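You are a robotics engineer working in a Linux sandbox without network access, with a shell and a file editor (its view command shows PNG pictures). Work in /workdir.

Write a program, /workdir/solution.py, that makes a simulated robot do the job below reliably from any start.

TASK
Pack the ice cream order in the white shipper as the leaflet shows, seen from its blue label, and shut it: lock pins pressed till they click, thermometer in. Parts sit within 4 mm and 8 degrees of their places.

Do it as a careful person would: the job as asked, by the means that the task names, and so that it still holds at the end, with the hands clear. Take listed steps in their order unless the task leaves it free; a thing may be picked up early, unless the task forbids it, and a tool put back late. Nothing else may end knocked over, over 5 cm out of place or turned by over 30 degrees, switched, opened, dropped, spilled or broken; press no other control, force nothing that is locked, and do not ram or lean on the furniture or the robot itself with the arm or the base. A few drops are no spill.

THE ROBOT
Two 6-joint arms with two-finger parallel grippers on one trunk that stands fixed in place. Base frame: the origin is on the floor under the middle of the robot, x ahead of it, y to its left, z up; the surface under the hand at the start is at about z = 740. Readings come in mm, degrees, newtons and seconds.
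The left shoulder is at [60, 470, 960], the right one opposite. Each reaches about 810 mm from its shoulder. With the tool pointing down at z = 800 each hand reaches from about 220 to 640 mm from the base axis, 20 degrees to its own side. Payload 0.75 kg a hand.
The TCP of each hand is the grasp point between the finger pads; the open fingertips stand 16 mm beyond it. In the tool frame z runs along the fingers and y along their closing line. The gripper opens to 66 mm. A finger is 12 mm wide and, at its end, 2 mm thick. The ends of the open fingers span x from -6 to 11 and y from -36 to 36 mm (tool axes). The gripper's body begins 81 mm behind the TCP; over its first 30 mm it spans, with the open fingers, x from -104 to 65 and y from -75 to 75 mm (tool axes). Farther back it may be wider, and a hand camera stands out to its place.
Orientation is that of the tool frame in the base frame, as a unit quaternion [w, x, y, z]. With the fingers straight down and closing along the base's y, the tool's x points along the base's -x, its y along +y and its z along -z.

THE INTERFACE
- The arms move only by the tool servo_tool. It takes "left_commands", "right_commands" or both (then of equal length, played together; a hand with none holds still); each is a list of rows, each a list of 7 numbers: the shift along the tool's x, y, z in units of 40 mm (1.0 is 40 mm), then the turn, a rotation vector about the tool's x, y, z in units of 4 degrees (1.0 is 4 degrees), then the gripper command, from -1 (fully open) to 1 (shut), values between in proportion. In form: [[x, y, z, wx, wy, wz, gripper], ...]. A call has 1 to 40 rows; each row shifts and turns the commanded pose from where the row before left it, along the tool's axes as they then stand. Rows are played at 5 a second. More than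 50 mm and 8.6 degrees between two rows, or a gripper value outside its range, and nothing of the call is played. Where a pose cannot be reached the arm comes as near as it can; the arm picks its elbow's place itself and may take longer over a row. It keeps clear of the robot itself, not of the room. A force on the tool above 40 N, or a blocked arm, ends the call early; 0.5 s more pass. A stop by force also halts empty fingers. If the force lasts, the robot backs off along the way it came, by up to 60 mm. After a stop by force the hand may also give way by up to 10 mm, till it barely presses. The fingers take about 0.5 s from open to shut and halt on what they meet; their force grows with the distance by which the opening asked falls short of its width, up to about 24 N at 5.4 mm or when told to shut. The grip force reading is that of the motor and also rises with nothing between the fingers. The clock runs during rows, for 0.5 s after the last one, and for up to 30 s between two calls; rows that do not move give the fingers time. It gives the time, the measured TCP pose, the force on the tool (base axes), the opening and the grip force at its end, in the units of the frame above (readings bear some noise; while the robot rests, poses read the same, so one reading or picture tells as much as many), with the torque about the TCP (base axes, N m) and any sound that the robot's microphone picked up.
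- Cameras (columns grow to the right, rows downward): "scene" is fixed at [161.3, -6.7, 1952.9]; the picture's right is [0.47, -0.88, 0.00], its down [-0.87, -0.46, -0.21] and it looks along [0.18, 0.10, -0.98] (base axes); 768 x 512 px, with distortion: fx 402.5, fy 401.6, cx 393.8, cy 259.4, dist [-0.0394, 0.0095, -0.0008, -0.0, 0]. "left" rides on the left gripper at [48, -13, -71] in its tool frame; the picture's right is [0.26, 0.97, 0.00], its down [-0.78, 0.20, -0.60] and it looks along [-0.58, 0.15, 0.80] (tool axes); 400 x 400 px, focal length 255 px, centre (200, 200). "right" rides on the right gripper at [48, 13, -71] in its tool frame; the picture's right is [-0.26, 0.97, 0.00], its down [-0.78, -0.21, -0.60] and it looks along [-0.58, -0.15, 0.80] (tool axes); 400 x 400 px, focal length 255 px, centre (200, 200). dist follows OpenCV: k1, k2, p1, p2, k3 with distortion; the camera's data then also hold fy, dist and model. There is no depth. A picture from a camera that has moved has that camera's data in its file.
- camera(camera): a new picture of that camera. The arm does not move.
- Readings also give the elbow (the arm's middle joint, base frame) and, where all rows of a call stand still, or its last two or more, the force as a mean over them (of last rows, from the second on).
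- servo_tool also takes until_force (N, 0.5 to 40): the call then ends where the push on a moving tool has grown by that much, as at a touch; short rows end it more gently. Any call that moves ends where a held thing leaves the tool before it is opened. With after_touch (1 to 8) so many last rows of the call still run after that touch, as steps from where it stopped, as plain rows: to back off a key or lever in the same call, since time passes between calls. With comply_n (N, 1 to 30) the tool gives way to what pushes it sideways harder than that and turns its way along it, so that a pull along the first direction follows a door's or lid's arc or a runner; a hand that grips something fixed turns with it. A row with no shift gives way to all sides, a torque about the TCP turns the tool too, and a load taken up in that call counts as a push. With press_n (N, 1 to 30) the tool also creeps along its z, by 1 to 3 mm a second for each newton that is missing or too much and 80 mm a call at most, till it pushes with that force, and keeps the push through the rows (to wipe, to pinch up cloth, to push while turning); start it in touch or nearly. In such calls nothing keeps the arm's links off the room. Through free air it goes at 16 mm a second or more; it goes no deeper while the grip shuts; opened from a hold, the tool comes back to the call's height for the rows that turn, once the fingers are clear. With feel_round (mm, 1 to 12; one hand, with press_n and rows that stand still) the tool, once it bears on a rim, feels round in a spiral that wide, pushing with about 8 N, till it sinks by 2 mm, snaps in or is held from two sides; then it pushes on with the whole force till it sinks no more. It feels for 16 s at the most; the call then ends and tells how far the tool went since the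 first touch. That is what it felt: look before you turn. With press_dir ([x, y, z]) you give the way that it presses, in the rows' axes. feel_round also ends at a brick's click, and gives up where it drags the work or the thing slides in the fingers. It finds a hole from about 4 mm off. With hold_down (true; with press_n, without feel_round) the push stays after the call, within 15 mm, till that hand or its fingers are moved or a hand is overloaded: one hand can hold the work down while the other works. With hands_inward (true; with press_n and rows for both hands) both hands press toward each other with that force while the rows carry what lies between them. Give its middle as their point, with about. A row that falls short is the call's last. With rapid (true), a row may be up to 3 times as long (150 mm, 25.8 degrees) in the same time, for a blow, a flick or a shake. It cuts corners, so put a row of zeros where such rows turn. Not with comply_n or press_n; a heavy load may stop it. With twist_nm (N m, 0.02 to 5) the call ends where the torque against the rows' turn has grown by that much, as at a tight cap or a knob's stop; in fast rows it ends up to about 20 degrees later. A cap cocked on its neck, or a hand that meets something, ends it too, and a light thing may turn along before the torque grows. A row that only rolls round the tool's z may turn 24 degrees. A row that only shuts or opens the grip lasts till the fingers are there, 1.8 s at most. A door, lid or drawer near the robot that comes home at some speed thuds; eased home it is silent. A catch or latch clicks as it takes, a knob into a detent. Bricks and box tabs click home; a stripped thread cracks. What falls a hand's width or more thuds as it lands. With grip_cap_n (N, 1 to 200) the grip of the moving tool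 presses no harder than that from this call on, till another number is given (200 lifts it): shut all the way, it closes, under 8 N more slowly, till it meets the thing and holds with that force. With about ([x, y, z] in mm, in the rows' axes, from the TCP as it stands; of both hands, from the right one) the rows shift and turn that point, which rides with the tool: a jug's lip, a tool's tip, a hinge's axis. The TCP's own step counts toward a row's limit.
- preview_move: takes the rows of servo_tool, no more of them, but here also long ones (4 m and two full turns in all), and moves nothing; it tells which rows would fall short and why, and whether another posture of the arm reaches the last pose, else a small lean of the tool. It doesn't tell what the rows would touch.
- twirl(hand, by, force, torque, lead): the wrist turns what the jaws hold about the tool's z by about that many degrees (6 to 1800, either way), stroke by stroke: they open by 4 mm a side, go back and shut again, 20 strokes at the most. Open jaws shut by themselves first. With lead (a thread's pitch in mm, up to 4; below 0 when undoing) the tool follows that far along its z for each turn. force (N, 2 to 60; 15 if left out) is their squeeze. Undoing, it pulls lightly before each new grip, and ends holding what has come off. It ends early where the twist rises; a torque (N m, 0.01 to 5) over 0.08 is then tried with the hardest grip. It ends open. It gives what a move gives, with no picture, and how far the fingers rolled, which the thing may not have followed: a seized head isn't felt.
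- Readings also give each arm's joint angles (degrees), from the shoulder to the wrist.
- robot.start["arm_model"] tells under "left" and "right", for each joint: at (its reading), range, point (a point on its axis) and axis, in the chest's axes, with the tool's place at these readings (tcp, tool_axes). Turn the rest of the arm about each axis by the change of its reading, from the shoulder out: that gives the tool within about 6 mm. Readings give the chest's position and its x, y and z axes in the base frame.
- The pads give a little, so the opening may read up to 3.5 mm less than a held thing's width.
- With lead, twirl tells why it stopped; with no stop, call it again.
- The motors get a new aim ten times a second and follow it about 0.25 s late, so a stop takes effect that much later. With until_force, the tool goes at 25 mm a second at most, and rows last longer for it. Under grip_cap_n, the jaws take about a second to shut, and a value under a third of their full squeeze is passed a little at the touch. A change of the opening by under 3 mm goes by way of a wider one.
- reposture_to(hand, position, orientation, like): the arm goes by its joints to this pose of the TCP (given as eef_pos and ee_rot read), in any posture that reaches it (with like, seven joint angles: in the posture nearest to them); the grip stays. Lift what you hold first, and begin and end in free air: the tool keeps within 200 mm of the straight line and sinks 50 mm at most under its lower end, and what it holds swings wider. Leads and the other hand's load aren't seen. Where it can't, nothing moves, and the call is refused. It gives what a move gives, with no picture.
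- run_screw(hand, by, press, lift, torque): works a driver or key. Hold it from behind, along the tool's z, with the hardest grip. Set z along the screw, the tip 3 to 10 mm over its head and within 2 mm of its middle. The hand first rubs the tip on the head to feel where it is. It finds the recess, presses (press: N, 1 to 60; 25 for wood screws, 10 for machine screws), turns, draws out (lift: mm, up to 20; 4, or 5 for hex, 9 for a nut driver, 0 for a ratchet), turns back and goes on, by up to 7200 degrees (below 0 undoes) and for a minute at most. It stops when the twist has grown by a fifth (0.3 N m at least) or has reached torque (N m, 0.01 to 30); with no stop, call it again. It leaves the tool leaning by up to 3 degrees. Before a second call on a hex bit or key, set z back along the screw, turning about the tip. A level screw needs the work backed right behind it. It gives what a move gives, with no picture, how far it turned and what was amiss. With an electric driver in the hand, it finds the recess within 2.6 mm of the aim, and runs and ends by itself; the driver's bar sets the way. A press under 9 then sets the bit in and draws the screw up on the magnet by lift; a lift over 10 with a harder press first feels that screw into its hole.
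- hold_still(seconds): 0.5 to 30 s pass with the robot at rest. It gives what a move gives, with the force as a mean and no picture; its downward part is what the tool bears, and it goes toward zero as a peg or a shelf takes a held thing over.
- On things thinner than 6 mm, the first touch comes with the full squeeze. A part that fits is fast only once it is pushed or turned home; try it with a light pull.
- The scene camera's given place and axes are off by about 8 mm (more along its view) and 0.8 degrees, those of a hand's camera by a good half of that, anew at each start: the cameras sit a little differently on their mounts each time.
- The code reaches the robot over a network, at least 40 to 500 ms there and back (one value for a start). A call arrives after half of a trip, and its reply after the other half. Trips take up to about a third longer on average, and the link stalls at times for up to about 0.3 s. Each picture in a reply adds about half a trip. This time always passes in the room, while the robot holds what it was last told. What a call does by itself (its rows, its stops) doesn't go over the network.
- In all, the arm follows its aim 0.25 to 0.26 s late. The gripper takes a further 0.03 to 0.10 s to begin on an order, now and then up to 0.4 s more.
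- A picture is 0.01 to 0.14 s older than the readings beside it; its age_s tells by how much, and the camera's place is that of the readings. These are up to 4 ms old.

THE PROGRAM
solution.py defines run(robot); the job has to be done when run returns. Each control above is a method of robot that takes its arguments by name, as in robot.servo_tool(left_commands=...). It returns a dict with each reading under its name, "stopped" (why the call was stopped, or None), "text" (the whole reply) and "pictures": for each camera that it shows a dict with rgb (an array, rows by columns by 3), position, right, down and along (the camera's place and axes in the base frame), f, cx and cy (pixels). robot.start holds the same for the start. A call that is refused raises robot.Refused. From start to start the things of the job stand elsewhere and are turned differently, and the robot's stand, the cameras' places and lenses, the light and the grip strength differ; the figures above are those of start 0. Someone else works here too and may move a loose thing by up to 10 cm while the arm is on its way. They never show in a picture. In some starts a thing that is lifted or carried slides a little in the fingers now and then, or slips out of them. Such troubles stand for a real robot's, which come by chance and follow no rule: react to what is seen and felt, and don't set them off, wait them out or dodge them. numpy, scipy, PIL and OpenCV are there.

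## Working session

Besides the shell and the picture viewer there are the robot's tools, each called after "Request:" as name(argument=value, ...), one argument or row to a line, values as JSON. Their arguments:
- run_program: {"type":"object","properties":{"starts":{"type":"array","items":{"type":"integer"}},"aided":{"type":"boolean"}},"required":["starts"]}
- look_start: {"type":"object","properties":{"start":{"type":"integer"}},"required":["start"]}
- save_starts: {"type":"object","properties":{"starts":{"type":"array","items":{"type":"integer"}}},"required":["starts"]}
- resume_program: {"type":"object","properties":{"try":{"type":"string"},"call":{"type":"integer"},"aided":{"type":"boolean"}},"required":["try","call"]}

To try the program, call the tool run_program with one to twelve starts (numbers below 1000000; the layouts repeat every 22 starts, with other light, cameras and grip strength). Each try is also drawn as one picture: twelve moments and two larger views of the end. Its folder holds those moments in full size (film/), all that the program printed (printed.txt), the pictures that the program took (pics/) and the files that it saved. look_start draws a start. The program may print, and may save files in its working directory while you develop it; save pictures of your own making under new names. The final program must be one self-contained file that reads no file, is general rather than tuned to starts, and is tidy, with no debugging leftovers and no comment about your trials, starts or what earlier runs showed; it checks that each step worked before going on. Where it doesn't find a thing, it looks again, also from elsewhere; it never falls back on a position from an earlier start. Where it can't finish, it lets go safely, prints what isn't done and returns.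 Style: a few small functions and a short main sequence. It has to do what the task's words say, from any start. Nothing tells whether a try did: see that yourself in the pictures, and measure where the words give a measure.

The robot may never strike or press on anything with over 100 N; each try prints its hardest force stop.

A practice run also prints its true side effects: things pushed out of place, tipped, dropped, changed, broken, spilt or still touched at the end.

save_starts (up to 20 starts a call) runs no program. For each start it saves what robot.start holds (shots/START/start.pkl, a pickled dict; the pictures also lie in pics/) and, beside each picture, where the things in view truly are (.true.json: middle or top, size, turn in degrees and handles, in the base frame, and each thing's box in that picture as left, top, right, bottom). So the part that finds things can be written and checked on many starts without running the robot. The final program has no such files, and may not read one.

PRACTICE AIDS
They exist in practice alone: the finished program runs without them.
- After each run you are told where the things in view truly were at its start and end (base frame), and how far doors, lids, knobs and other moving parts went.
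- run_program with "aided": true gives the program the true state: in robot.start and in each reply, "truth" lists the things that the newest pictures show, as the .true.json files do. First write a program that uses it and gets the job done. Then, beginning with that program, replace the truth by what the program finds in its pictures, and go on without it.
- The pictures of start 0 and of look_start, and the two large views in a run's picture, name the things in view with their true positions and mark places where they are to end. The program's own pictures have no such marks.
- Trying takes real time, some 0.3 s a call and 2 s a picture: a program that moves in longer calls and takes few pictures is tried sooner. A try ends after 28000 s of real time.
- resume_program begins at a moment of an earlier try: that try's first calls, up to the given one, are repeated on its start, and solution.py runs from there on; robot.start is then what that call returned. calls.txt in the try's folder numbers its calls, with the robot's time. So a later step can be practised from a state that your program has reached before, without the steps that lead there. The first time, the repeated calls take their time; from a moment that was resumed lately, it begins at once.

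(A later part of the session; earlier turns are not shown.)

```bash
cd /workdir && ls && wc -l src/*.py dev/*.py
```

```text
build.sh
dev
mont.py
pics
runs
shots
solution.py
src
start0
tmp
  117 src/a_geometry.py
  210 src/b_shapes.py
   60 src/c_kinds.py
   83 src/d_belief.py
  227 src/e_vision.py
  144 src/f_arm.py
   81 src/g_world.py
  108 src/h_moves.py
   73 src/i_find.py
   23 src/z_main.py
   25 dev/e1.py
   22 dev/e2.py
   31 dev/e3.py
   14 dev/e4.py
   30 dev/e5.py
    4 dev/ed.py
   15 dev/f1.py
    7 dev/f2.py
   13 dev/f3.py
   11 dev/f4.py
   29 dev/f5.py
   37 dev/f6.py
    7 dev/f7.py
  109 dev/fit0.py
   81 dev/hooks.py
   25 dev/load.py
   33 dev/models0.py
    8 dev/ortho.py
    9 dev/show.py
   23 dev/t.py
    4 dev/t2.py
    8 dev/v.py
   80 dev/xlib.py
 1751 total
```

```bash
cd /workdir && cat src/a_geometry.py src/b_shapes.py src/c_kinds.py
```

```text
"""Packs the ice cream order into the shipper and shuts it.

One Kalman filter holds the errors of both arms and all cameras and the pose of every thing.
It is fed by fitting the things' known edges to the pictures. Each part is fetched, measured
in the hand, set into its seat and checked there. Lengths are in mm and angles in degrees.
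"""
import itertools
from dataclasses import dataclass, field

import cv2
import numpy as np
from numpy.linalg import inv, norm
from scipy.spatial.transform import Rotation

# ---------------------------------------------------------------- geometry

X, Y, Z = range(3)
BOTH = (1, -1)
TABLE = 740.0
RANDOM = np.random.default_rng(0)


class Trouble(Exception):
    """A step did not work out."""


def at(x=0.0, y=0.0, z=0.0):
    """The pose, or poses, of a shift."""
    shift = np.stack(np.broadcast_arrays(x, y, z), -1)
    pose = np.zeros(shift.shape[:-1] + (4, 4)) + np.eye(4)
    pose[..., :3, 3] = shift
    return pose


def about(axis, angle):
    """The pose, or poses, of a turn about a coordinate axis."""
    angle, i, j = np.radians(angle), (axis + 1) % 3, (axis + 2) % 3
    pose = np.zeros(np.shape(angle) + (4, 4)) + np.eye(4)
    pose[..., i, i] = pose[..., j, j] = np.cos(angle)
    pose[..., j, i], pose[..., i, j] = np.sin(angle), -np.sin(angle)
    return pose


def to_pose(step):
    """The pose of a shift and a rotation vector."""
    pose = at(*step[:3])
    pose[:3, :3] = cv2.Rodrigues(np.radians(step[3:]))[0]
    return pose


def to_step(pose):
    turn = Rotation.from_matrix(pose[..., :3, :3]).as_rotvec(degrees=True)
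    return np.concatenate([pose[..., :3, 3], turn], -1)


def carry(pose, points):
    """Points given in a frame, or in each of many frames, as seen from outside it."""
    moved = np.asarray(points, float) @ np.swapaxes(pose[..., :3, :3], -1, -2)
    return moved + (pose[..., None, :3, 3] if np.ndim(points) > 1 else pose[..., :3, 3])


def unit(vectors):
    return vectors / np.maximum(norm(vectors, axis=-1, keepdims=True), 1e-9)


def between(start, end, stride, swing=4.0):
    """Poses along the straight way after start, up to and with end."""
    step = to_step(inv(start) @ end)
    count = int(max(norm(step[:3]) / stride, norm(step[3:]) / swing)) + 1
    return np.array([start @ to_pose(step * (k + 1) / count) for k in range(count)])


def grid(*axes):
    """All combinations of the values, one in each row."""
    return np.stack(np.meshgrid(*axes, indexing="ij"), -1).reshape(-1, len(axes)).astype(float)


# ---------------------------------------------------------------- the arms' kinematics

SHOULDER = np.array([60.0, 470.0, 960.0])
ELBOW, FOREARM, HAND = np.array([59.55, 0.0, 300.0]), 300.0, 199.7
JOINT_AXES = (Z, Y, Y, Z, Y, Z)
JOINT_LOW = np.array([-170, -90, 25, -150, 10, -172])
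JOINT_HIGH = np.array([170, 68, 165, 150, 123, 172])


def link_frames(side, joints):
    """The frame after each joint; the last is the tool's. side is 1 on the left, else -1."""
    q = np.moveaxis(np.asarray(joints, float), -1, 0)
    steps = (at(*SHOULDER * [1, side, 1]) @ about(Z, -side * q[0]), about(Y, q[1]),
             at(*ELBOW) @ about(Y, q[2]), about(Z, -side * q[3]),
             at(z=FOREARM) @ about(Y, q[4]), about(Z, -side * q[5]) @ at(z=HAND))
    return list(itertools.accumulate(steps, np.matmul))


def tool_pose(side, joints):
    return link_frames(side, joints)[-1]


def solve_joints(side, poses):
    """Joint angles for tool poses, elbow up; NaN where a pose is too far."""
    wrist = carry(poses, [0, 0, -HAND]) - SHOULDER * [1, side, 1]
    x, y, z = np.moveaxis(wrist, -1, 0)
    span, upper = norm(wrist, axis=-1), norm(ELBOW)
    with np.errstate(invalid="ignore"):
        rise = np.arccos((upper ** 2 + span ** 2 - FOREARM ** 2) / (2 * upper * span))
        bend = np.arccos((span ** 2 - upper ** 2 - FOREARM ** 2) / (2 * upper * FOREARM))
    crank = np.arctan2(ELBOW[X], ELBOW[Z])
    waist, shoulder, elbow = np.degrees(
        [np.arctan2(y, x), np.arctan2(np.hypot(x, y), z) - rise - crank, bend + crank])
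    rest = about(Y, -shoulder - elbow) @ about(Z, -waist) @ poses
    roll, pitch, spin = np.degrees([np.arctan2(rest[..., Y, Z], rest[..., X, Z]),
                                    np.arccos(np.clip(rest[..., Z, Z], -1, 1)),
                                    np.arctan2(rest[..., Z, Y], -rest[..., Z, X])])
    return np.stack([-side * waist, shoulder, elbow, -side * roll, pitch, -side * spin], -1)


# ---------------------------------------------------------------- shapes

class Solid:
    """A convex body between two rings of corners, the lower one first."""

    def __init__(self, low, high, colour=None):
        low, high = np.array(low, float), np.array(high, float)
        self.corners, self.colour = np.vstack([low, high]), colour
        ring = range(len(low))
        self.faces = [np.array([low[i - 1], low[i], high[i], high[i - 1]]) for i in ring]
        self.faces += [low, high]
        anchors = np.array([face[0] for face in self.faces])
        normals = unit(np.array([np.cross(f[1] - f[0], f[2] - f[1]) for f in self.faces]))
        normals *= np.sign(((anchors - self.corners.mean(0)) * normals).sum(1))[:, None]
        self.planes = np.c_[normals, -(normals * anchors).sum(1)]
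        self.edges = [(low[i - 1], low[i], normals[i], normals[-2]) for i in ring]
        self.edges += [(high[i - 1], high[i], normals[i], normals[-1]) for i in ring]
        self.edges += [(low[i], high[i], normals[i], normals[(i + 1) % len(low)]) for i in ring]

    def skin(self, count):
        """Random points of the surface with their normals, and the area each stands for."""
        parts = np.array([(face[0], a - face[0], b - face[0], plane[:3])
                          for face, plane in zip(self.faces, self.planes)
                          for a, b in zip(face[1:], face[2:])])
        areas = norm(np.cross(parts[:, 1], parts[:, 2]), axis=1) / 2
        parts = parts[RANDOM.choice(len(parts), count, p=areas / areas.sum())]
        a, b = np.sort(RANDOM.random((2, count, 1)), 0)
        return parts[:, 0] + a * parts[:, 1] + (b - a) * parts[:, 2], parts[:, 3], areas.sum() / count


def block(x0, x1, y0, y1, z0, z1, colour=None, bevel=0.0):
    (x0, x1), (y0, y1) = sorted((x0, x1)), sorted((y0, y1))
    return Solid(*([(x0 + b, y0 + b, z), (x1 - b, y0 + b, z), (x1 - b, y1 - b, z), (x0 + b, y1 - b, z)]
                   for z, b in ((z0, 0), (z1, bevel))), colour)


def circle(x, y, z, radius, count=24):
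    return carry(at(x, y, z) @ about(Z, np.arange(count) * 360 / count), [radius * 1.005, 0, 0])


def drum(z0, z1, r0, r1, colour=None, x=0, y=0):
    return Solid(circle(x, y, z0, r0), circle(x, y, z1, r1), colour)


def lines(*points, facing=(0, 0, 1)):
    """Edges drawn on a surface."""
    return [(a, b, facing, facing) for a, b in zip(points, points[1:])]


def hole(x, y, z, radius):
    ring = circle(x, y, z, radius)
    return lines(*ring, ring[0])


class Shape:
    """Convex solids and drawn edges, with points spread along the edges and over the skin."""

    def __init__(self, solids, marks=(), outlined=True):
        self.solids = solids
        self.planes = np.vstack([solid.planes for solid in solids]).astype(np.float32)
        self.firsts = np.cumsum([0] + [len(solid.planes) for solid in solids[:-1]])
        self.corners = np.vstack([solid.corners for solid in solids])
        self.low, self.high = self.corners.min(0), self.corners.max(0)
        self.middle = (self.low + self.high) / 2
        self.radius = norm(self.corners - self.middle, axis=1).max()
        self._spread_edges([edge for solid in solids for edge in solid.edges if outlined], list(marks))
        self._spread_skin()

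    def _spread_edges(self, edges, marks):
        drawn = np.arange(len(edges) + len(marks)) >= len(edges)
        edges = np.array(edges + marks, float)
        lengths = norm(edges[:, 1] - edges[:, 0], axis=1)
        counts = np.ceil(lengths / np.clip(self.radius / 40, 1.5, 3)).astype(int)
        along = np.concatenate([(np.arange(n) + 0.5) / n for n in counts])[:, None]
        start, end, one, other = np.moveaxis(np.repeat(edges, counts, 0), 1, 0)
        points, drawn = start + (end - start) * along, np.repeat(drawn, counts)
        left, right, ahead = (self.distance(points + 0.05 * way) < 0
                              for way in (one - other, other - one, one + other))
        sharp = drawn | ((one * other).sum(1) < 0.8)
        real = drawn | ~ahead & ((left == right) | ~sharp)
        self.points, self.tangents = points[real], unit(end - start)[real]
        self.sides, self.sharp = np.stack([one, other], 1)[real], sharp[real]
        self.lengths = np.repeat(lengths / counts, counts)[real]
        self.ranks = np.arange(real.sum()) * 0.618034 % 1

    def _spread_skin(self):
        parts = [(point, normal, solid.colour or "", area) for solid in self.solids
                 for points, normals, area in [solid.skin(400)]
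                 for point, normal, free in zip(points, normals, self.distance(points + normals / 10))
                 if free > 0]
        points, normals, colours, areas = map(np.array, zip(*parts))
        order = np.argsort(RANDOM.exponential(size=len(areas)) / areas)
        chosen = np.concatenate([order[colours[order] == colour][:160] for colour in np.unique(colours)])
        self.skin, self.skin_normals, self.skin_colours = points[chosen], normals[chosen], colours[chosen]

    def distance(self, points):
        """How far points lie outside, at the least; below zero inside."""
        beyond = points @ self.planes[:, :3].T + self.planes[:, 3]
        return np.maximum.reduceat(beyond, self.firsts, -1).min(-1)

    def hides(self, eye, points, margin):
        """Which points the shape, grown by the margin, hides from the eye."""
        hidden = np.zeros(len(points), bool)
        rays, centre = points - eye, self.middle - eye
        near = centre @ centre - (unit(rays) @ centre) ** 2 < (self.radius + 3) ** 2
        if near.any():
            slope = rays[near].astype(np.float32) @ self.planes[:, :3].T + np.float32(1e-6)
            cut = (margin - self.planes @ np.r_[eye, 1]).astype(np.float32) / slope
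            enter = np.maximum.reduceat(np.where(slope < 0, cut, 0), self.firsts, 1)
            leave = np.minimum.reduceat(np.where(slope > 0, cut, 1), self.firsts, 1)
            hidden[near] = (enter < leave).any(1)
        return hidden


def shipper_shape():
    solids = [block(-150, 150, -117, 117, 0, 18, "white"), block(-80, 80, -117.1, -117, 28, 68)]
    marks = []
    for s in BOTH:
        solids += [block(132 * s, 150 * s, -117, 117, 18, 85, "white"),
                   block(-132, 132, 99 * s, 117 * s, 18, 85, "white"),
                   block(99 * s, 111 * s, -78, 78, 18, 46, "white"),
                   block(-99, 99, 66 * s, 78 * s, 18, 46, "white"),
                   block(150 * s, 188 * s, -20, 20, 68, 85, "blue")]
        marks += hole(169 * s, 0, 85, 4.25)
        for t in BOTH:
            solids += [block(77 * s, 132 * s, 78 * t, 99 * t, 18, 92, "white"),
                       block(77 * s, 132 * s, 78 * t, 99 * t, 92, 97, "white", bevel=3.3)]
            marks += lines((99 * s, 2.6 * t, 20), (99 * s, 2.6 * t, 43), facing=(-s, 0, 0))
            for x in (30.4 * t, 35.6 * t):
                marks += lines((x, 66 * s, 20), (x, 66 * s, 43), facing=(0, -s, 0))
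    return Shape(solids, marks)


def lid_shape():
    solids = [block(-150, 150, -117, 117, 0, 36, "white"), block(-45, 45, -22, 22, 36, 56, "blue")]
    solids += [block(150 * s, 188 * s, -20, 20, 0, 12, "blue") for s in BOTH]
    return Shape(solids, hole(0, 0, 56, 3.5) + hole(169, 0, 12, 5.6) + hole(-169, 0, 12, 5.6))


def tray_solids(x0, x1, y0, y1, wall=3.5):
    return [block(x0, x1, y0, y1, 0, 8, "dark"),
            block(x0, x0 + wall, y0, y1, 8, 16.3), block(x1 - wall, x1, y0, y1, 8, 16.3),
            block(x0 + wall, x1 - wall, y0, y0 + wall, 8, 16.3),
            block(x0 + wall, x1 - wall, y1 - wall, y1, 8, 16.3)]


RACK_SLOTS = [at(-20, 22, 8), at(-98, -20, 8), at(58, -20, 8)]
PIN_SOCKETS = [(106, 23, 36), (151, -19, 36)]
DIAL_SOCKET = (-152, 25, 54)
TRAY_SLOTS = [at(83.3, y, 8) for y in (75, 25, -25, -75)]


def rack_shape():
    solids, marks = tray_solids(-180, 180, -47.5, 47.5), []
    for slot, half in zip(RACK_SLOTS, (60, 50, 50)):
        x, y = slot[:2, 3]
        solids += [block(x - half, x + half, y + 2.5 * s, y + 6.3 * s, 8, 17) for s in BOTH]
    for x, y, top in PIN_SOCKETS + [DIAL_SOCKET]:
        solids.append(drum(8, top, 8, 8, x=x, y=y))
        marks += hole(x, y, top, 3.1 if top == DIAL_SOCKET[Z] else 4.2)
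    return Shape(solids, marks)


def divider_shape(half, slots, slotted):
    """A card with slots that run through the given range of heights."""
    cuts = [-half] + [x + 2.6 * s for x in slots for s in (-1, 1)] + [half]
    whole = (20, 40) if slotted[0] == 0 else (0, 20)
    return Shape([block(-half, half, -2, 2, *whole, "card")]
                 + [block(a, b, -2, 2, *slotted, "card") for a, b in zip(cuts[::2], cuts[1::2])])


FINGERTIP = np.array([3.65, 0.0, 15.9])


def finger_ring(s, back, width):
    """A finger's cross-section, so far back from its tip, in the tool's frame."""
    far, near = -1.31 - 0.359 * back, 8.62 + 0.204 * back
    inner, outer = s * (width / 2 - 0.05 + 0.1 * back), s * (width / 2 + 1.53 + 0.435 * back)
    return [(x, y, FINGERTIP[Z] - back) for x, y in ((far, inner), (near, inner), (near, outer), (far, outer))]


def fingers_shape(width):
    """Both fingers with the edges that their own camera sees."""
    solids, marks = [], []
    for s in BOTH:
        tip = finger_ring(s, 0, width)
        solids.append(Solid(finger_ring(s, 55, width), tip, "dark"))
        marks += lines(finger_ring(s, 55, width)[0], tip[0], tip[1], facing=(1, 0, 0))
        marks += lines(tip[2], finger_ring(s, 40, width)[2], facing=(1, 0, 0))
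    return Shape(solids, marks, outlined=False)


def finger_points(width):
    rings = np.array([finger_ring(s, back, width) for s in BOTH for back in (0, 3, 7, 12, 18, 26, 36, 48, 64, 85)])
    return np.vstack([*rings, rings[:, :2].mean(1), rings[:, 2:].mean(1)])


def joined(parts):
    """One shape made of several, each given with its pose."""
    return Shape([Solid(*np.split(carry(pose, solid.corners), 2), solid.colour)
                  for shape, pose in parts for solid in shape.solids])


FINGERS = {s: Shape([Solid(finger_ring(s, 80, 0), finger_ring(s, 0, 0))]) for s in BOTH}
PALM = Shape([block(-104, 65, -75, 75, -135, -81)])
PALM_POINTS = grid(np.linspace(-104, 65, 8), np.linspace(-75, 75, 7), [-81])
LINKS = {1: Shape([block(-35, 85, -50, 50, 0, 335)]), 2: Shape([block(-35, 35, -45, 45, -30, 330)]),
         4: Shape([block(-35, 35, -40, 40, -30, 70)])}


# ---------------------------------------------------------------- kinds of things

@dataclass
class Grasp:
    """The tool's pose in a thing's frame, the width held, the opening to come with, and a cost."""
    pose: np.ndarray
    width: float
    opening: float
    cost: float


def grasps(spot, beyond, width, opening, pitches, rolls=(0,), yaws=(0,), cost=0.0):
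    """Grasps from above whose fingertips reach a little beyond a spot, at several leans."""
    return [Grasp(at(*spot) @ about(Z, yaw) @ about(X, roll) @ about(Y, 180 - pitch)
                  @ at(*[0, 0, beyond] - FINGERTIP), width, opening, cost + (pitch / 25) ** 2 + (roll / 3) ** 2)
            for pitch in pitches for roll in rolls for yaw in yaws]


@dataclass
class Kind:
    """spins are the turns that leave it the same; stances are the ways it can rest on a surface."""
    shape: Shape
    spins: tuple = (0,)
    grasps: list = field(default_factory=list)
    stances: tuple = (np.eye(4),)


ROUND = tuple(range(0, 360, 15))
LEANS = (-50, -40, -30, -20, -10, 0, 10, 20, 30, 40, 45, 50)


def cup_kind(colour):
    return Kind(Shape([drum(0, 44, 22.5, 26, colour), drum(44, 52, 27, 27, colour)]), ROUND,
                grasps((0, 0, 46), 8, 54, 66, LEANS), (np.eye(4), at(-26, 0, 22.4) @ about(Y, 84.2)))


def divider_kind(half, slots, slotted, holds):
    return Kind(divider_shape(half, slots, slotted), (0, 180),
                [grasp for x in holds for grasp in grasps((x, 0, 30), 8, 4, 24, LEANS[3:10])])


SHIPPER = Kind(shipper_shape(), grasps=[
    grasp for s in BOTH for grasp in grasps((0, 108 * s, 72), 10, 18, 44, LEANS[4:9], yaws=(0, 180))
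    + grasps((141 * s, 48, 72), 10, 18, 44, LEANS[4:9], yaws=(90, 270), cost=1)
    + grasps((141 * s, -48, 72), 10, 18, 44, LEANS[4:9], yaws=(90, 270), cost=1)])
LID = Kind(lid_shape(), (0, 180), grasps((0, 0, 47), 6, 44, 66, LEANS[3:9]))
RACK, TRAY = Kind(rack_shape()), Kind(Shape(tray_solids(-166.5, 166.5, -111.7, 111.7)))
LONG = divider_kind(104, (-33, 33), (20, 40), (0,))
SHORT = divider_kind(71, (0,), (0, 20), (-26,))
CUPS = {"strawberry": cup_kind("pink"), "chocolate": cup_kind("brown"), "pistachio": cup_kind("green")}
BRICK = Kind(Shape([block(-75, 75, -9, 9, 0, 82, "ice")]), (0, 180),
             grasps((0, 0, 72), 7, 18, 40, LEANS[3:], rolls=(-8, -4, 0, 4, 8)))
PIN = Kind(Shape([drum(0, 26, 3.6, 3.6, "red"), drum(26, 47, 10, 10, "red")]), ROUND,
           grasps((0, 0, 37), 6, 20, 44, LEANS),
           (np.eye(4), at(-36, 0, 10) @ about(Y, 90), at(z=47) @ about(Y, 180)))
THERMOMETER = Kind(Shape([drum(0, 45, 2.5, 2.5), drum(45, 59.5, 19, 19)]), ROUND,
                   grasps((0, 0, 52), 4, 38, 60, LEANS),
                   (at(-52, 0, 19) @ about(Y, 90), at(z=59.5) @ about(Y, 180)))
```

```bash
cd /workdir && cat src/d_belief.py src/e_vision.py src/f_arm.py
```

```text
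# ---------------------------------------------------------------- what is believed

class Belief:
    """The mean and covariance of everything uncertain."""

    def __init__(self):
        self.mean, self.cov = np.zeros(0), np.zeros((0, 0))

    def add(self, sigmas):
        slot = slice(len(self.mean), len(self.mean) + len(sigmas))
        self.mean, self.cov = np.pad(self.mean, (0, len(sigmas))), np.pad(self.cov, (0, len(sigmas)))
        self.reset(slot, sigmas)
        return slot

    def reset(self, slot, sigmas):
        self.mean[slot] = self.cov[slot] = self.cov[:, slot] = 0
        self.widen(slot, sigmas)

    def widen(self, slot, sigmas, axes=np.eye(6)):
        self.cov[slot, slot] += axes @ np.diag(np.square(sigmas) + 1e-6) @ axes.T

    def root(self, used):
        """A matrix that turns unit noise into likely changes, as far as they touch the used entries."""
        return np.linalg.solve(np.linalg.cholesky(self.cov[np.ix_(used, used)]), self.cov[used]).T


def turning(pose, axis):
    """The twist, about the base's origin, of a degree's turn about an axis of the pose."""
    (x, y, z), (a, b, c) = pose[:3, 3], np.radians(pose[:3, axis])
    return np.array([y * c - z * b, z * a - x * c, x * b - y * a, a, b, c])


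class Body:
    """A frame with an uncertain pose that rides on its parent, if it has one."""

    def __init__(self, belief, parent=None, local=np.eye(4), sigmas=(0,) * 6):
        self.belief, self.parent, self.base = belief, parent, local
        self.slot = belief.add(sigmas)

    @property
    def local(self):
        return self.base @ to_pose(self.belief.mean[self.slot])

    @property
    def pose(self):
        return self.parent.pose @ self.local if self.parent else self.local

    def twists(self):
        """How each entry of the belief moves this body."""
        twists = self.parent.twists() if self.parent else np.zeros((6, len(self.belief.mean)))
        pose, own = self.pose, twists[:, self.slot]
        own[:3, :3], own[:, 3:] = pose[:3, :3], np.transpose([turning(pose, axis) for axis in (X, Y, Z)])
        return twists

    def put(self, pose, parent=None):
        """Forgets what was known and believes this pose in the base frame."""
        self.parent, self.base = parent, inv(parent.pose) @ pose if parent else pose
        self.belief.reset(self.slot, np.zeros(6))

    def doubt(self, sigmas, frame):
        """Grows less sure of the pose, along and about the axes of the frame."""
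        frame, axes = inv(self.pose) @ frame, np.zeros((6, 6))
        axes[:3, :3] = axes[3:, 3:] = frame[:3, :3]
        axes[:3, 3:] = np.transpose([turning(frame, axis)[:3] for axis in (X, Y, Z)])
        self.belief.widen(self.slot, sigmas, axes)


class Thing(Body):
    """A body that can be seen."""

    def __init__(self, belief, name, kind):
        super().__init__(belief)
        self.name, self.kind, self.shape, self.found = name, kind, kind.shape, False

    @property
    def middle(self):
        return carry(self.pose, self.shape.middle)

    def loosen(self, shift, turn, tip=0.0):
        """Allows that the thing has slid and turned on its support, and has tipped."""
        self.doubt([shift, shift, tip / 2, tip, tip, turn], at(*self.middle))


# ---------------------------------------------------------------- seeing

COLOURS = {  # hue, leeway of hue, least and most saturation, least and most brightness
    "white": (0, 999, -1, 0.2, 0.45, 2), "dark": (0, 999, -1, 0.3, -1, 0.55),
    "blue": (218, 14, 0.35, 2, 0.1, 2), "ice": (200, 12, 0.3, 2, 0.2, 2),
    "card": (30, 9, 0.45, 2, 0.1, 2), "pink": (340, 17, 0.18, 0.68, 0.25, 2),
    "brown": (16, 9, 0.35, 2, 0.08, 0.75), "green": (100, 30, 0.25, 2, 0.1, 2),
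    "red": (0, 9, 0.55, 2, 0.2, 2)}
WAYS = 8


def within(values, low, high, soft):
    return np.clip(np.minimum(values - low, high - values) / soft + 0.5, 0, 1)


class View:
    """A picture freed of distortion, with maps of its edges and colours and of what the arms cover."""

    def __init__(self, picture, camera, screens):
        f = picture["f"]
        self.lens = np.array([[f, 0, picture["cx"] - 0.5], [0, picture.get("fy", f), picture["cy"] - 0.5], [0, 0, 1]])
        rgb = np.ascontiguousarray(picture["rgb"], np.float32)
        if "dist" in picture:
            rgb = cv2.undistort(rgb, self.lens, np.array(picture["dist"], float))
        self.image, self.size = cv2.GaussianBlur(rgb, (0, 0), 0.6), np.array(rgb.shape[1::-1])
        self.camera, self.pose, self.matches, self._cues = camera, camera.pose, {}, {}
        covered = np.pad(np.zeros(self.size[::-1] - 2, np.uint8), 1, constant_values=1)
        for shape, pose in screens:
            self.paint(covered, shape, pose)
        self.clear = cv2.dilate(covered, np.ones((7, 7), np.uint8)) == 0

    def project(self, points):
        seen = carry(inv(self.pose), points) @ self.lens.T
        return seen[..., :2] / np.maximum(seen[..., 2:], 1e-3)

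    def paint(self, canvas, shape, pose):
        """Fills the shape's silhouette."""
        for solid in shape.solids:
            corners = carry(inv(self.pose) @ pose, solid.corners)
            front, back = corners[corners[:, Z] >= 3], corners[corners[:, Z] < 3]
            cuts = [a + (b - a) * (a[Z] - 3) / (a[Z] - b[Z]) for a in front for b in back]
            if len(front):
                spots = self.project(carry(self.pose, np.vstack([front, *cuts])))
                cv2.fillConvexPoly(canvas, cv2.convexHull(spots.round().astype(np.int32)), 1)

    def pixels(self, spots):
        u, v = np.moveaxis(np.clip(spots + 0.5, 0, self.size - 1).astype(np.int32), -1, 0)
        return v, u

    def cues(self, reach):
        """Maps that tell whether an edge of each direction, or each colour, is within reach."""
        if reach not in self._cues:
            if reach < 0:
                self._cues[reach] = np.array([*self._edge_maps(), *self._colour_maps()]) * self.clear
            else:
                disc = cv2.getStructuringElement(cv2.MORPH_ELLIPSE, (2 * reach + 1,) * 2)
                self._cues[reach] = np.array([cv2.GaussianBlur(cv2.dilate(layer, disc), (0, 0), reach / 2 + 0.6)
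                                              for layer in self.cues(-1)]) * self.clear
                self._cues[reach][:WAYS] -= self._cues[reach][:WAYS].mean(0) * 0.4
        return self._cues[reach]

    def _edge_maps(self):
        gx, gy = (cv2.Sobel(self.image, -1, *way) / 8 for way in ((1, 0), (0, 1)))
        xx, xy, yy = (np.einsum("ijk,ijk->ij", a, b) for a, b in ((gx, gx), (gx, gy), (gy, gy)))
        for angle in np.arange(WAYS) * np.pi / WAYS:
            c, s = float(np.cos(angle)), float(np.sin(angle))
            share = (c * c * xx + 2 * c * s * xy + s * s * yy) / (xx + yy + 12)
            yield share * share * share

    def _colour_maps(self):
        hue, saturation, value = cv2.split(cv2.cvtColor(self.image / 255, cv2.COLOR_RGB2HSV))
        for middle, leeway, s0, s1, v0, v1 in COLOURS.values():
            off = abs(hue - middle)
            yield (within(np.minimum(off, 360 - off), -99, leeway, 5)
                   * within(saturation, s0, s1, 0.1) * within(value, v0, v1, 0.1))

    def rate(self, spots, marks, reach):
        """How well the marks would suit the picture at these spots, or at each set of spots."""
        return self.cues(reach)[(marks.layers, *self.pixels(spots))] @ marks.weights

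    def nearest_edges(self, spots, normals, reach):
        """The way along each normal to the likeliest edge, and how distinct that is."""
        steps = np.arange(-reach - 1.5, reach + 1.6, 0.5)
        probes = spots[:, None] + normals[:, None] * steps[:, None]
        aside = normals[:, None, ::-1] * [1.5, -1.5]
        profile = sum(cv2.remap(self.image, (probes + k * aside).astype(np.float32), None, cv2.INTER_LINEAR,
                                borderMode=cv2.BORDER_REPLICATE) for k in (-1, 0, 1)) / 3
        rise = norm(profile[:, 2:] - profile[:, :-2], axis=2)
        before, here, after, steps = rise[:, :-2], rise[:, 1:-1], rise[:, 2:], steps[2:-2]
        merit = ((here > before) & (here >= after) & (here > 3.5)) * np.sqrt(np.minimum(here, 40))
        best = np.arange(len(spots)), (merit * np.exp(-np.square(steps / reach))).argmax(1)
        before, here, after = before[best], here[best], after[best]
        fine = np.clip(0.25 * (before - after) / np.minimum(before - 2 * here + after, -1e-6), -0.5, 0.5)
        return steps[best[1]] + fine, (merit[best] > 0) * np.minimum(here / 20, 1)


class Marks:
    """Points of a shape that a view should show: first points on edges, then coloured ones."""

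    def __init__(self, view, shape, pose, screens=None, most=400):
        eye = carry(inv(pose), view.pose[:3, 3])
        facing = ((eye - shape.points)[:, None] * shape.sides).sum(2) > 0
        edge = np.flatnonzero(np.where(shape.sharp, facing.any(1), facing[:, 0] != facing[:, 1]))
        points = carry(pose, shape.points[edge])
        along = view.project(points + shape.tangents[edge] @ pose[:3, :3].T) - view.project(points)
        need = shape.ranks[edge] / np.minimum(norm(along, axis=1) * shape.lengths[edge] / 3 + 1e-9, 1)
        keep = np.argsort(need)[:(need < 1).sum()]
        keep = keep[self._shown(view, shape, pose, shape.points[edge[keep]], screens)][:most]
        self.count, self.normals = len(keep), unit(along[keep])[:, ::-1] * [1, -1]
        skin = np.flatnonzero((((eye - shape.skin) * shape.skin_normals).sum(1) > 0) & (shape.skin_colours != ""))
        skin = skin[self._shown(view, shape, pose, shape.skin[skin], screens)]
        patches = [skin[shape.skin_colours[skin] == colour][:20] for colour in COLOURS]
        sizes = np.array([len(patch) for patch in patches])
        ways = np.round(np.arctan2(*self.normals.T[::-1]) / np.pi * WAYS).astype(int) % WAYS
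        self.points = np.vstack([shape.points[edge[keep]], shape.skin[np.concatenate(patches)]])
        self.layers = np.r_[ways, np.repeat(WAYS + np.arange(len(COLOURS)), sizes)]
        self.weights = 1 / np.r_[[self.count] * self.count, np.repeat(sizes, sizes) * (sizes > 0).sum()]

    @staticmethod
    def _shown(view, shape, pose, points, screens):
        shown = np.ones(len(points), bool)
        if screens is not None:
            shown = view.clear[view.pixels(view.project(carry(pose, points)))]
        for screen, place, margin in [(shape, pose, -0.15)] + [(*other, 0.4) for other in screens or ()]:
            if shown.any():
                back = inv(place)
                shown[shown] = ~screen.hides(carry(back, view.pose[:3, 3]), carry(back @ pose, points[shown]), margin)
        return shown


def pixel_slopes(view, points):
    """How the points' pixels move with each entry of a twist."""
    seen = carry(inv(view.pose), points)
    slopes = (np.eye(2, 3) - (seen[:, :2] / seen[:, 2:])[..., None] * [0, 0, 1]) @ view.pose[:3, :3].T
    slopes *= view.lens[0, 0] / seen[:, Z, None, None]
    return np.concatenate([slopes, np.cross(points[:, None], slopes)], 2)


def likeliest_change(view, marks, spots, slopes):
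    """Searches, from coarse to fine, the change (in sigmas) that lays the marks on the picture."""
    _, sizes, ways = np.linalg.svd(slopes.reshape(2 * len(spots), -1), full_matrices=False)
    sizes /= np.sqrt(len(spots))
    if sizes[0] < 0.6:
        return np.zeros(slopes.shape[-1])
    ways, sizes = ways[sizes > 0.2], sizes[sizes > 0.2]
    moves = (slopes @ ways.T).reshape(-1, len(sizes)).T
    reaches = [reach for reach in (5, 2) if sizes[0] > reach] + [0, 0]
    count = int(np.clip(4 * np.prod(np.maximum(1, 5 * sizes / (reaches[0] + 2))), 300, 20000))
    tries = RANDOM.normal(0, 1.3, (count, len(sizes)))
    for reach in reaches:
        scores = view.rate(spots + (tries @ moves).reshape(len(tries), -1, 2), marks, reach)
        best = tries[np.argsort(0.004 * np.square(tries).sum(1) - scores)[:30]]
        jitter = RANDOM.normal(0, np.minimum(0.7, (reach + 1) / 2 / sizes), (20 + 10 * reach, *best.shape))
        tries = np.vstack([best, *(best + jitter)])
    return best[0] @ ways


def fit(view, thing, screens, least):
    """Lays the thing's edges on the picture and, if enough of them match, learns from that.

    Gives the share of the edges that match, or None if too little of the thing is in view.
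    """
    belief, prior = thing.belief, thing.belief.mean

    def assume(mean):
        belief.mean = mean
        view.pose = view.camera.pose
        return thing.pose

    marks = Marks(view, thing.shape, assume(prior), screens, 120)
    if marks.count < 12:
        return None
    twists = thing.twists() - view.camera.twists()
    root = belief.root(np.flatnonzero(abs(twists).sum(0) > 1e-6))
    twists = twists @ root
    points = carry(thing.pose, marks.points)
    change = likeliest_change(view, marks, view.project(points), pixel_slopes(view, points) @ twists)
    marks = Marks(view, thing.shape, assume(prior + root @ change), screens)
    share = None
    for reach in (3, 2, 1.5, 1.5) * (marks.count >= 12):
        points = carry(assume(prior + root @ change), marks.points[:marks.count])
        offsets, distinct = view.nearest_edges(view.project(points), marks.normals, reach)
        slopes = np.einsum("ij,ijk->ik", marks.normals, pixel_slopes(view, points)) @ twists
        wanted = offsets + slopes @ change
        for _ in range(4):
            weights = distinct / (1 + np.square((wanted - slopes @ change) * 3 / reach))
            sureness = np.eye(len(change)) + slopes.T * weights @ slopes
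            change = np.linalg.solve(sureness, slopes.T @ (weights * wanted))
        share = np.mean((abs(wanted - slopes @ change) < 0.9) & (distinct > 0))
    if share is not None and share >= least:
        belief.cov += root @ (inv(sureness) - np.eye(len(change))) @ root.T
        prior = prior + root @ change
    assume(prior)
    return share


def rate_poses(views, shape, poses, reach):
    """How well a shape suits the pictures at each of many similar poses."""
    total, seen = np.zeros(len(poses)), np.zeros(len(poses))
    typical = poses[len(poses) // 2]
    for view in views:
        if view.clear[view.pixels(view.project(carry(poses, shape.middle)))].any():
            marks = Marks(view, shape, typical, most=50 if reach else 120)
            spots = view.project(carry(poses, marks.points))
            total += view.rate(spots, marks, reach) / marks.weights.sum()
            seen += view.clear[view.pixels(spots[:, ::4])].mean(1)
    return total / (seen + 0.5)


def hunt(views, shape, groups):
    """The best few poses, best first, as (rating, pose), refined from groups of similar poses."""
    def best_of(poses, reach):
        ratings = rate_poses(views, shape, poses, reach)
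        return ratings.max(), poses[ratings.argmax()]

    def nearby(pose, stride):
        x, y, yaw = RANDOM.normal(0, stride, (3, 300))
        middle = at(*carry(pose, shape.middle))
        return at(x, y) @ middle @ about(Z, yaw * 50 / shape.radius) @ inv(middle) @ pose

    finds = [best_of(poses, 5) for poses in groups if len(poses)]
    for reach, stride, count in ((2, 3 + shape.radius / 25, 40), (0, 3, 12), (0, 1, 6)):
        finds.sort(key=lambda find: -find[0])
        finds = [best_of(nearby(pose, stride), reach) for _, pose in finds[:count]]
    return sorted(finds, key=lambda find: -find[0])


# ---------------------------------------------------------------- moving an arm

FRICTION = np.array([0.15, 0.95, 0.38, 0.12, 0.22, 0.22])
PLAY = np.full(6, 0.04)
OPEN = 66.0


def camera_pose(position, right, down, along):
    u, _, v = np.linalg.svd(np.transpose([right, down, along]))
    pose = at(*position)
    pose[:3, :3] = u @ v
    return pose


class Arm:
    """An arm whose joints stand off their readings and trail their commands."""

    def __init__(self, robot, belief, name, side):
        self.robot, self.belief, self.name, self.side = robot, belief, name, side
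        self.offset, self.play = belief.add([1.3, 0.4, 0.4, 3, 1.3, 2.5]), belief.add(PLAY)
        mount = camera_pose((48, -13 * side, -71), (0.257 * side, 0.9664, 0),
                            (-0.7754, 0.206 * side, -0.597), (-0.5768, 0.1535 * side, 0.8023))
        self.camera = Body(belief, self, mount, (4, 4, 8, 0.35, 0.35, 0.35))
        self.bias, self.friction = np.zeros(6), FRICTION.copy()
        self.other = self.command = self.held = self.grasp = None
        self.opening, self.angles = OPEN, np.zeros(6)
        self.read(robot.start)

    def read(self, reply):
        """Takes in a reply's readings; the tool's pose gives the joint angles more finely than they read."""
        w, x, y, z = reply[self.name + "_ee_rot"]
        read = at(*reply[self.name + "_eef_pos"])
        read[:3, :3] = Rotation.from_quat([x, y, z, w]).as_matrix()
        angles = np.delete(np.array(reply[self.name + "_joint angles"], float), 2)
        errors = to_step(inv(read) @ tool_pose(self.side, angles + 0.01 * np.eye(7, 6)))
        slopes = (errors[:6] - errors[6]) / 0.01
        angles -= np.linalg.solve(slopes @ slopes.T + 2 * np.eye(6), slopes @ errors[6])
        travel = abs(angles - self.angles).max()
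        if travel > 0.06:
            self.belief.reset(self.play, PLAY)
            self.belief.widen(self.offset, np.full(6, 0.002 * np.sqrt(travel)))
        self.angles, self.width = angles, reply[self.name + "_grip_width"]

    @property
    def error(self):
        return self.belief.mean[self.offset] + self.belief.mean[self.play]

    @property
    def joints(self):
        return self.angles + self.error

    @property
    def pose(self):
        return tool_pose(self.side, self.joints)

    def twists(self):
        twists = np.zeros((6, len(self.belief.mean)))
        frames = zip(link_frames(self.side, self.joints), JOINT_AXES)
        twists[:, self.offset] = twists[:, self.play] = np.transpose(
            [turning(frame, axis) * (-self.side if axis == Z else 1) for frame, axis in frames])
        return twists

    def parts(self):
        """The shapes of the arm with their poses, the two fingers first."""
        frames = link_frames(self.side, self.joints)
        return ([(FINGERS[s], frames[-1] @ at(y=s * self.width / 2)) for s in BOTH] + [(PALM, frames[-1])]
                + [(shape, frames[k]) for k, shape in LINKS.items()])

    def sag(self, angles):
        """How far the command must lead the joints to bear the arm's weight."""
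        lever = 1.5 * np.sin(np.radians(angles[1] + 11)) + np.sin(np.radians(angles[1] + angles[2]))
        return self.bias + [0, -0.55 * lever, -0.3, 0, 0, 0]

    def take_command(self):
        """Gives the arm a command that is known exactly, where it stands."""
        self.command = tool_pose(self.side, self.angles + self.sag(self.angles))
        x, y, z, w = Rotation.from_matrix(self.command[:3, :3]).as_quat().tolist()
        self.read(self.robot.reposture_to(hand=self.name, position=self.command[:3, 3].tolist(),
                                          orientation=[w, x, y, z]))

    def send(self, commands):
        """Plays commanded poses, one for each row."""
        rows = []
        for command in commands:
            for pose in between(self.command, command, 48, 8.3):
                step = to_step(inv(self.command) @ pose) / [40, 40, 40, 4, 4, 4]
                rows.append([*step.tolist(), float(1 - 2 * self.opening / OPEN)])
                self.command = pose
        for first in range(0, len(rows), 40):
            reply = self.robot.servo_tool(**{self.name + "_commands": rows[first:first + 40]})
            self.read(reply)
            self.other.read(reply)
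            if reply["stopped"] or "out of reach" in reply["text"]:
                self.command = tool_pose(self.side, self.angles)
                raise Trouble(f"the {self.name} arm stopped early: {reply['stopped'] or 'out of reach'}")
        return reply

    def follow(self, path, learn=True):
        """Goes through true joint angles, leading each joint by its friction, and rests without a lead."""
        start, stand, ways, commands = self.angles, self.angles, np.zeros(6), []
        for angles in np.asarray(path) - self.error:
            moves = abs(angles - stand) > 0.045
            ways, stand = np.where(moves, np.sign(angles - stand), ways), np.where(moves, angles, stand)
            commands.append(angles + self.sag(angles) + ways * self.friction)
        reply = self.send(tool_pose(self.side, commands + [commands[-1]] * 2 + [angles + self.sag(angles)]))
        short = (angles - self.angles) * ways
        MOVES.append((self.side, learn, start, angles, self.angles, ways, self.sag(angles), self.friction))  #D
        if learn:
            far = abs(angles - start).max() > 8
            self.bias += np.clip(short, -0.5, 0.5) * ways * (0.5 if far else 0.3)
            self.friction = np.clip(self.friction + short * (0.1 if far else 0.3), FRICTION / 2, FRICTION * 2)
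        return reply

    def swing(self, *stations):
        """Goes fast by the joints through the given joint angles."""
        self.follow(np.vstack([joint_way(self.side, a, b) for a, b in zip((self.joints, *stations), stations)]))

    def slide(self, pose, stride=12.0, learn=True):
        """Goes straight to a true pose."""
        path = solve_joints(self.side, between(self.pose, pose, stride))
        if np.isnan(path).any():
            raise Trouble(f"the {self.name} arm does not reach that far")
        return self.follow(path, learn)

    def settle(self, pose, leeway=0.5, stride=12.0):
        """Goes straight to a true pose and corrects till it is there."""
        for _ in range(4):
            self.slide(pose, stride)
            if norm((self.pose - pose)[:3, 3] * [1, 1, 0.4]) < leeway:
                break

    def grip(self, opening):
        self.opening = float(np.clip(opening, 0, OPEN))
        return self.send([self.command] * 2)


def joint_way(side, start, end):
    """Joint angles from start to end, a row's length apart."""
    poses = tool_pose(side, np.linspace(start, end, 9))
    steps = to_step(inv(poses[:-1]) @ poses[1:])
    rows = 8 * max(norm(steps[:, :3], axis=1).max() / 34, norm(steps[:, 3:], axis=1).max() / 7.5)
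    return np.linspace(start, end, int(rows) + 2)[1:]
```

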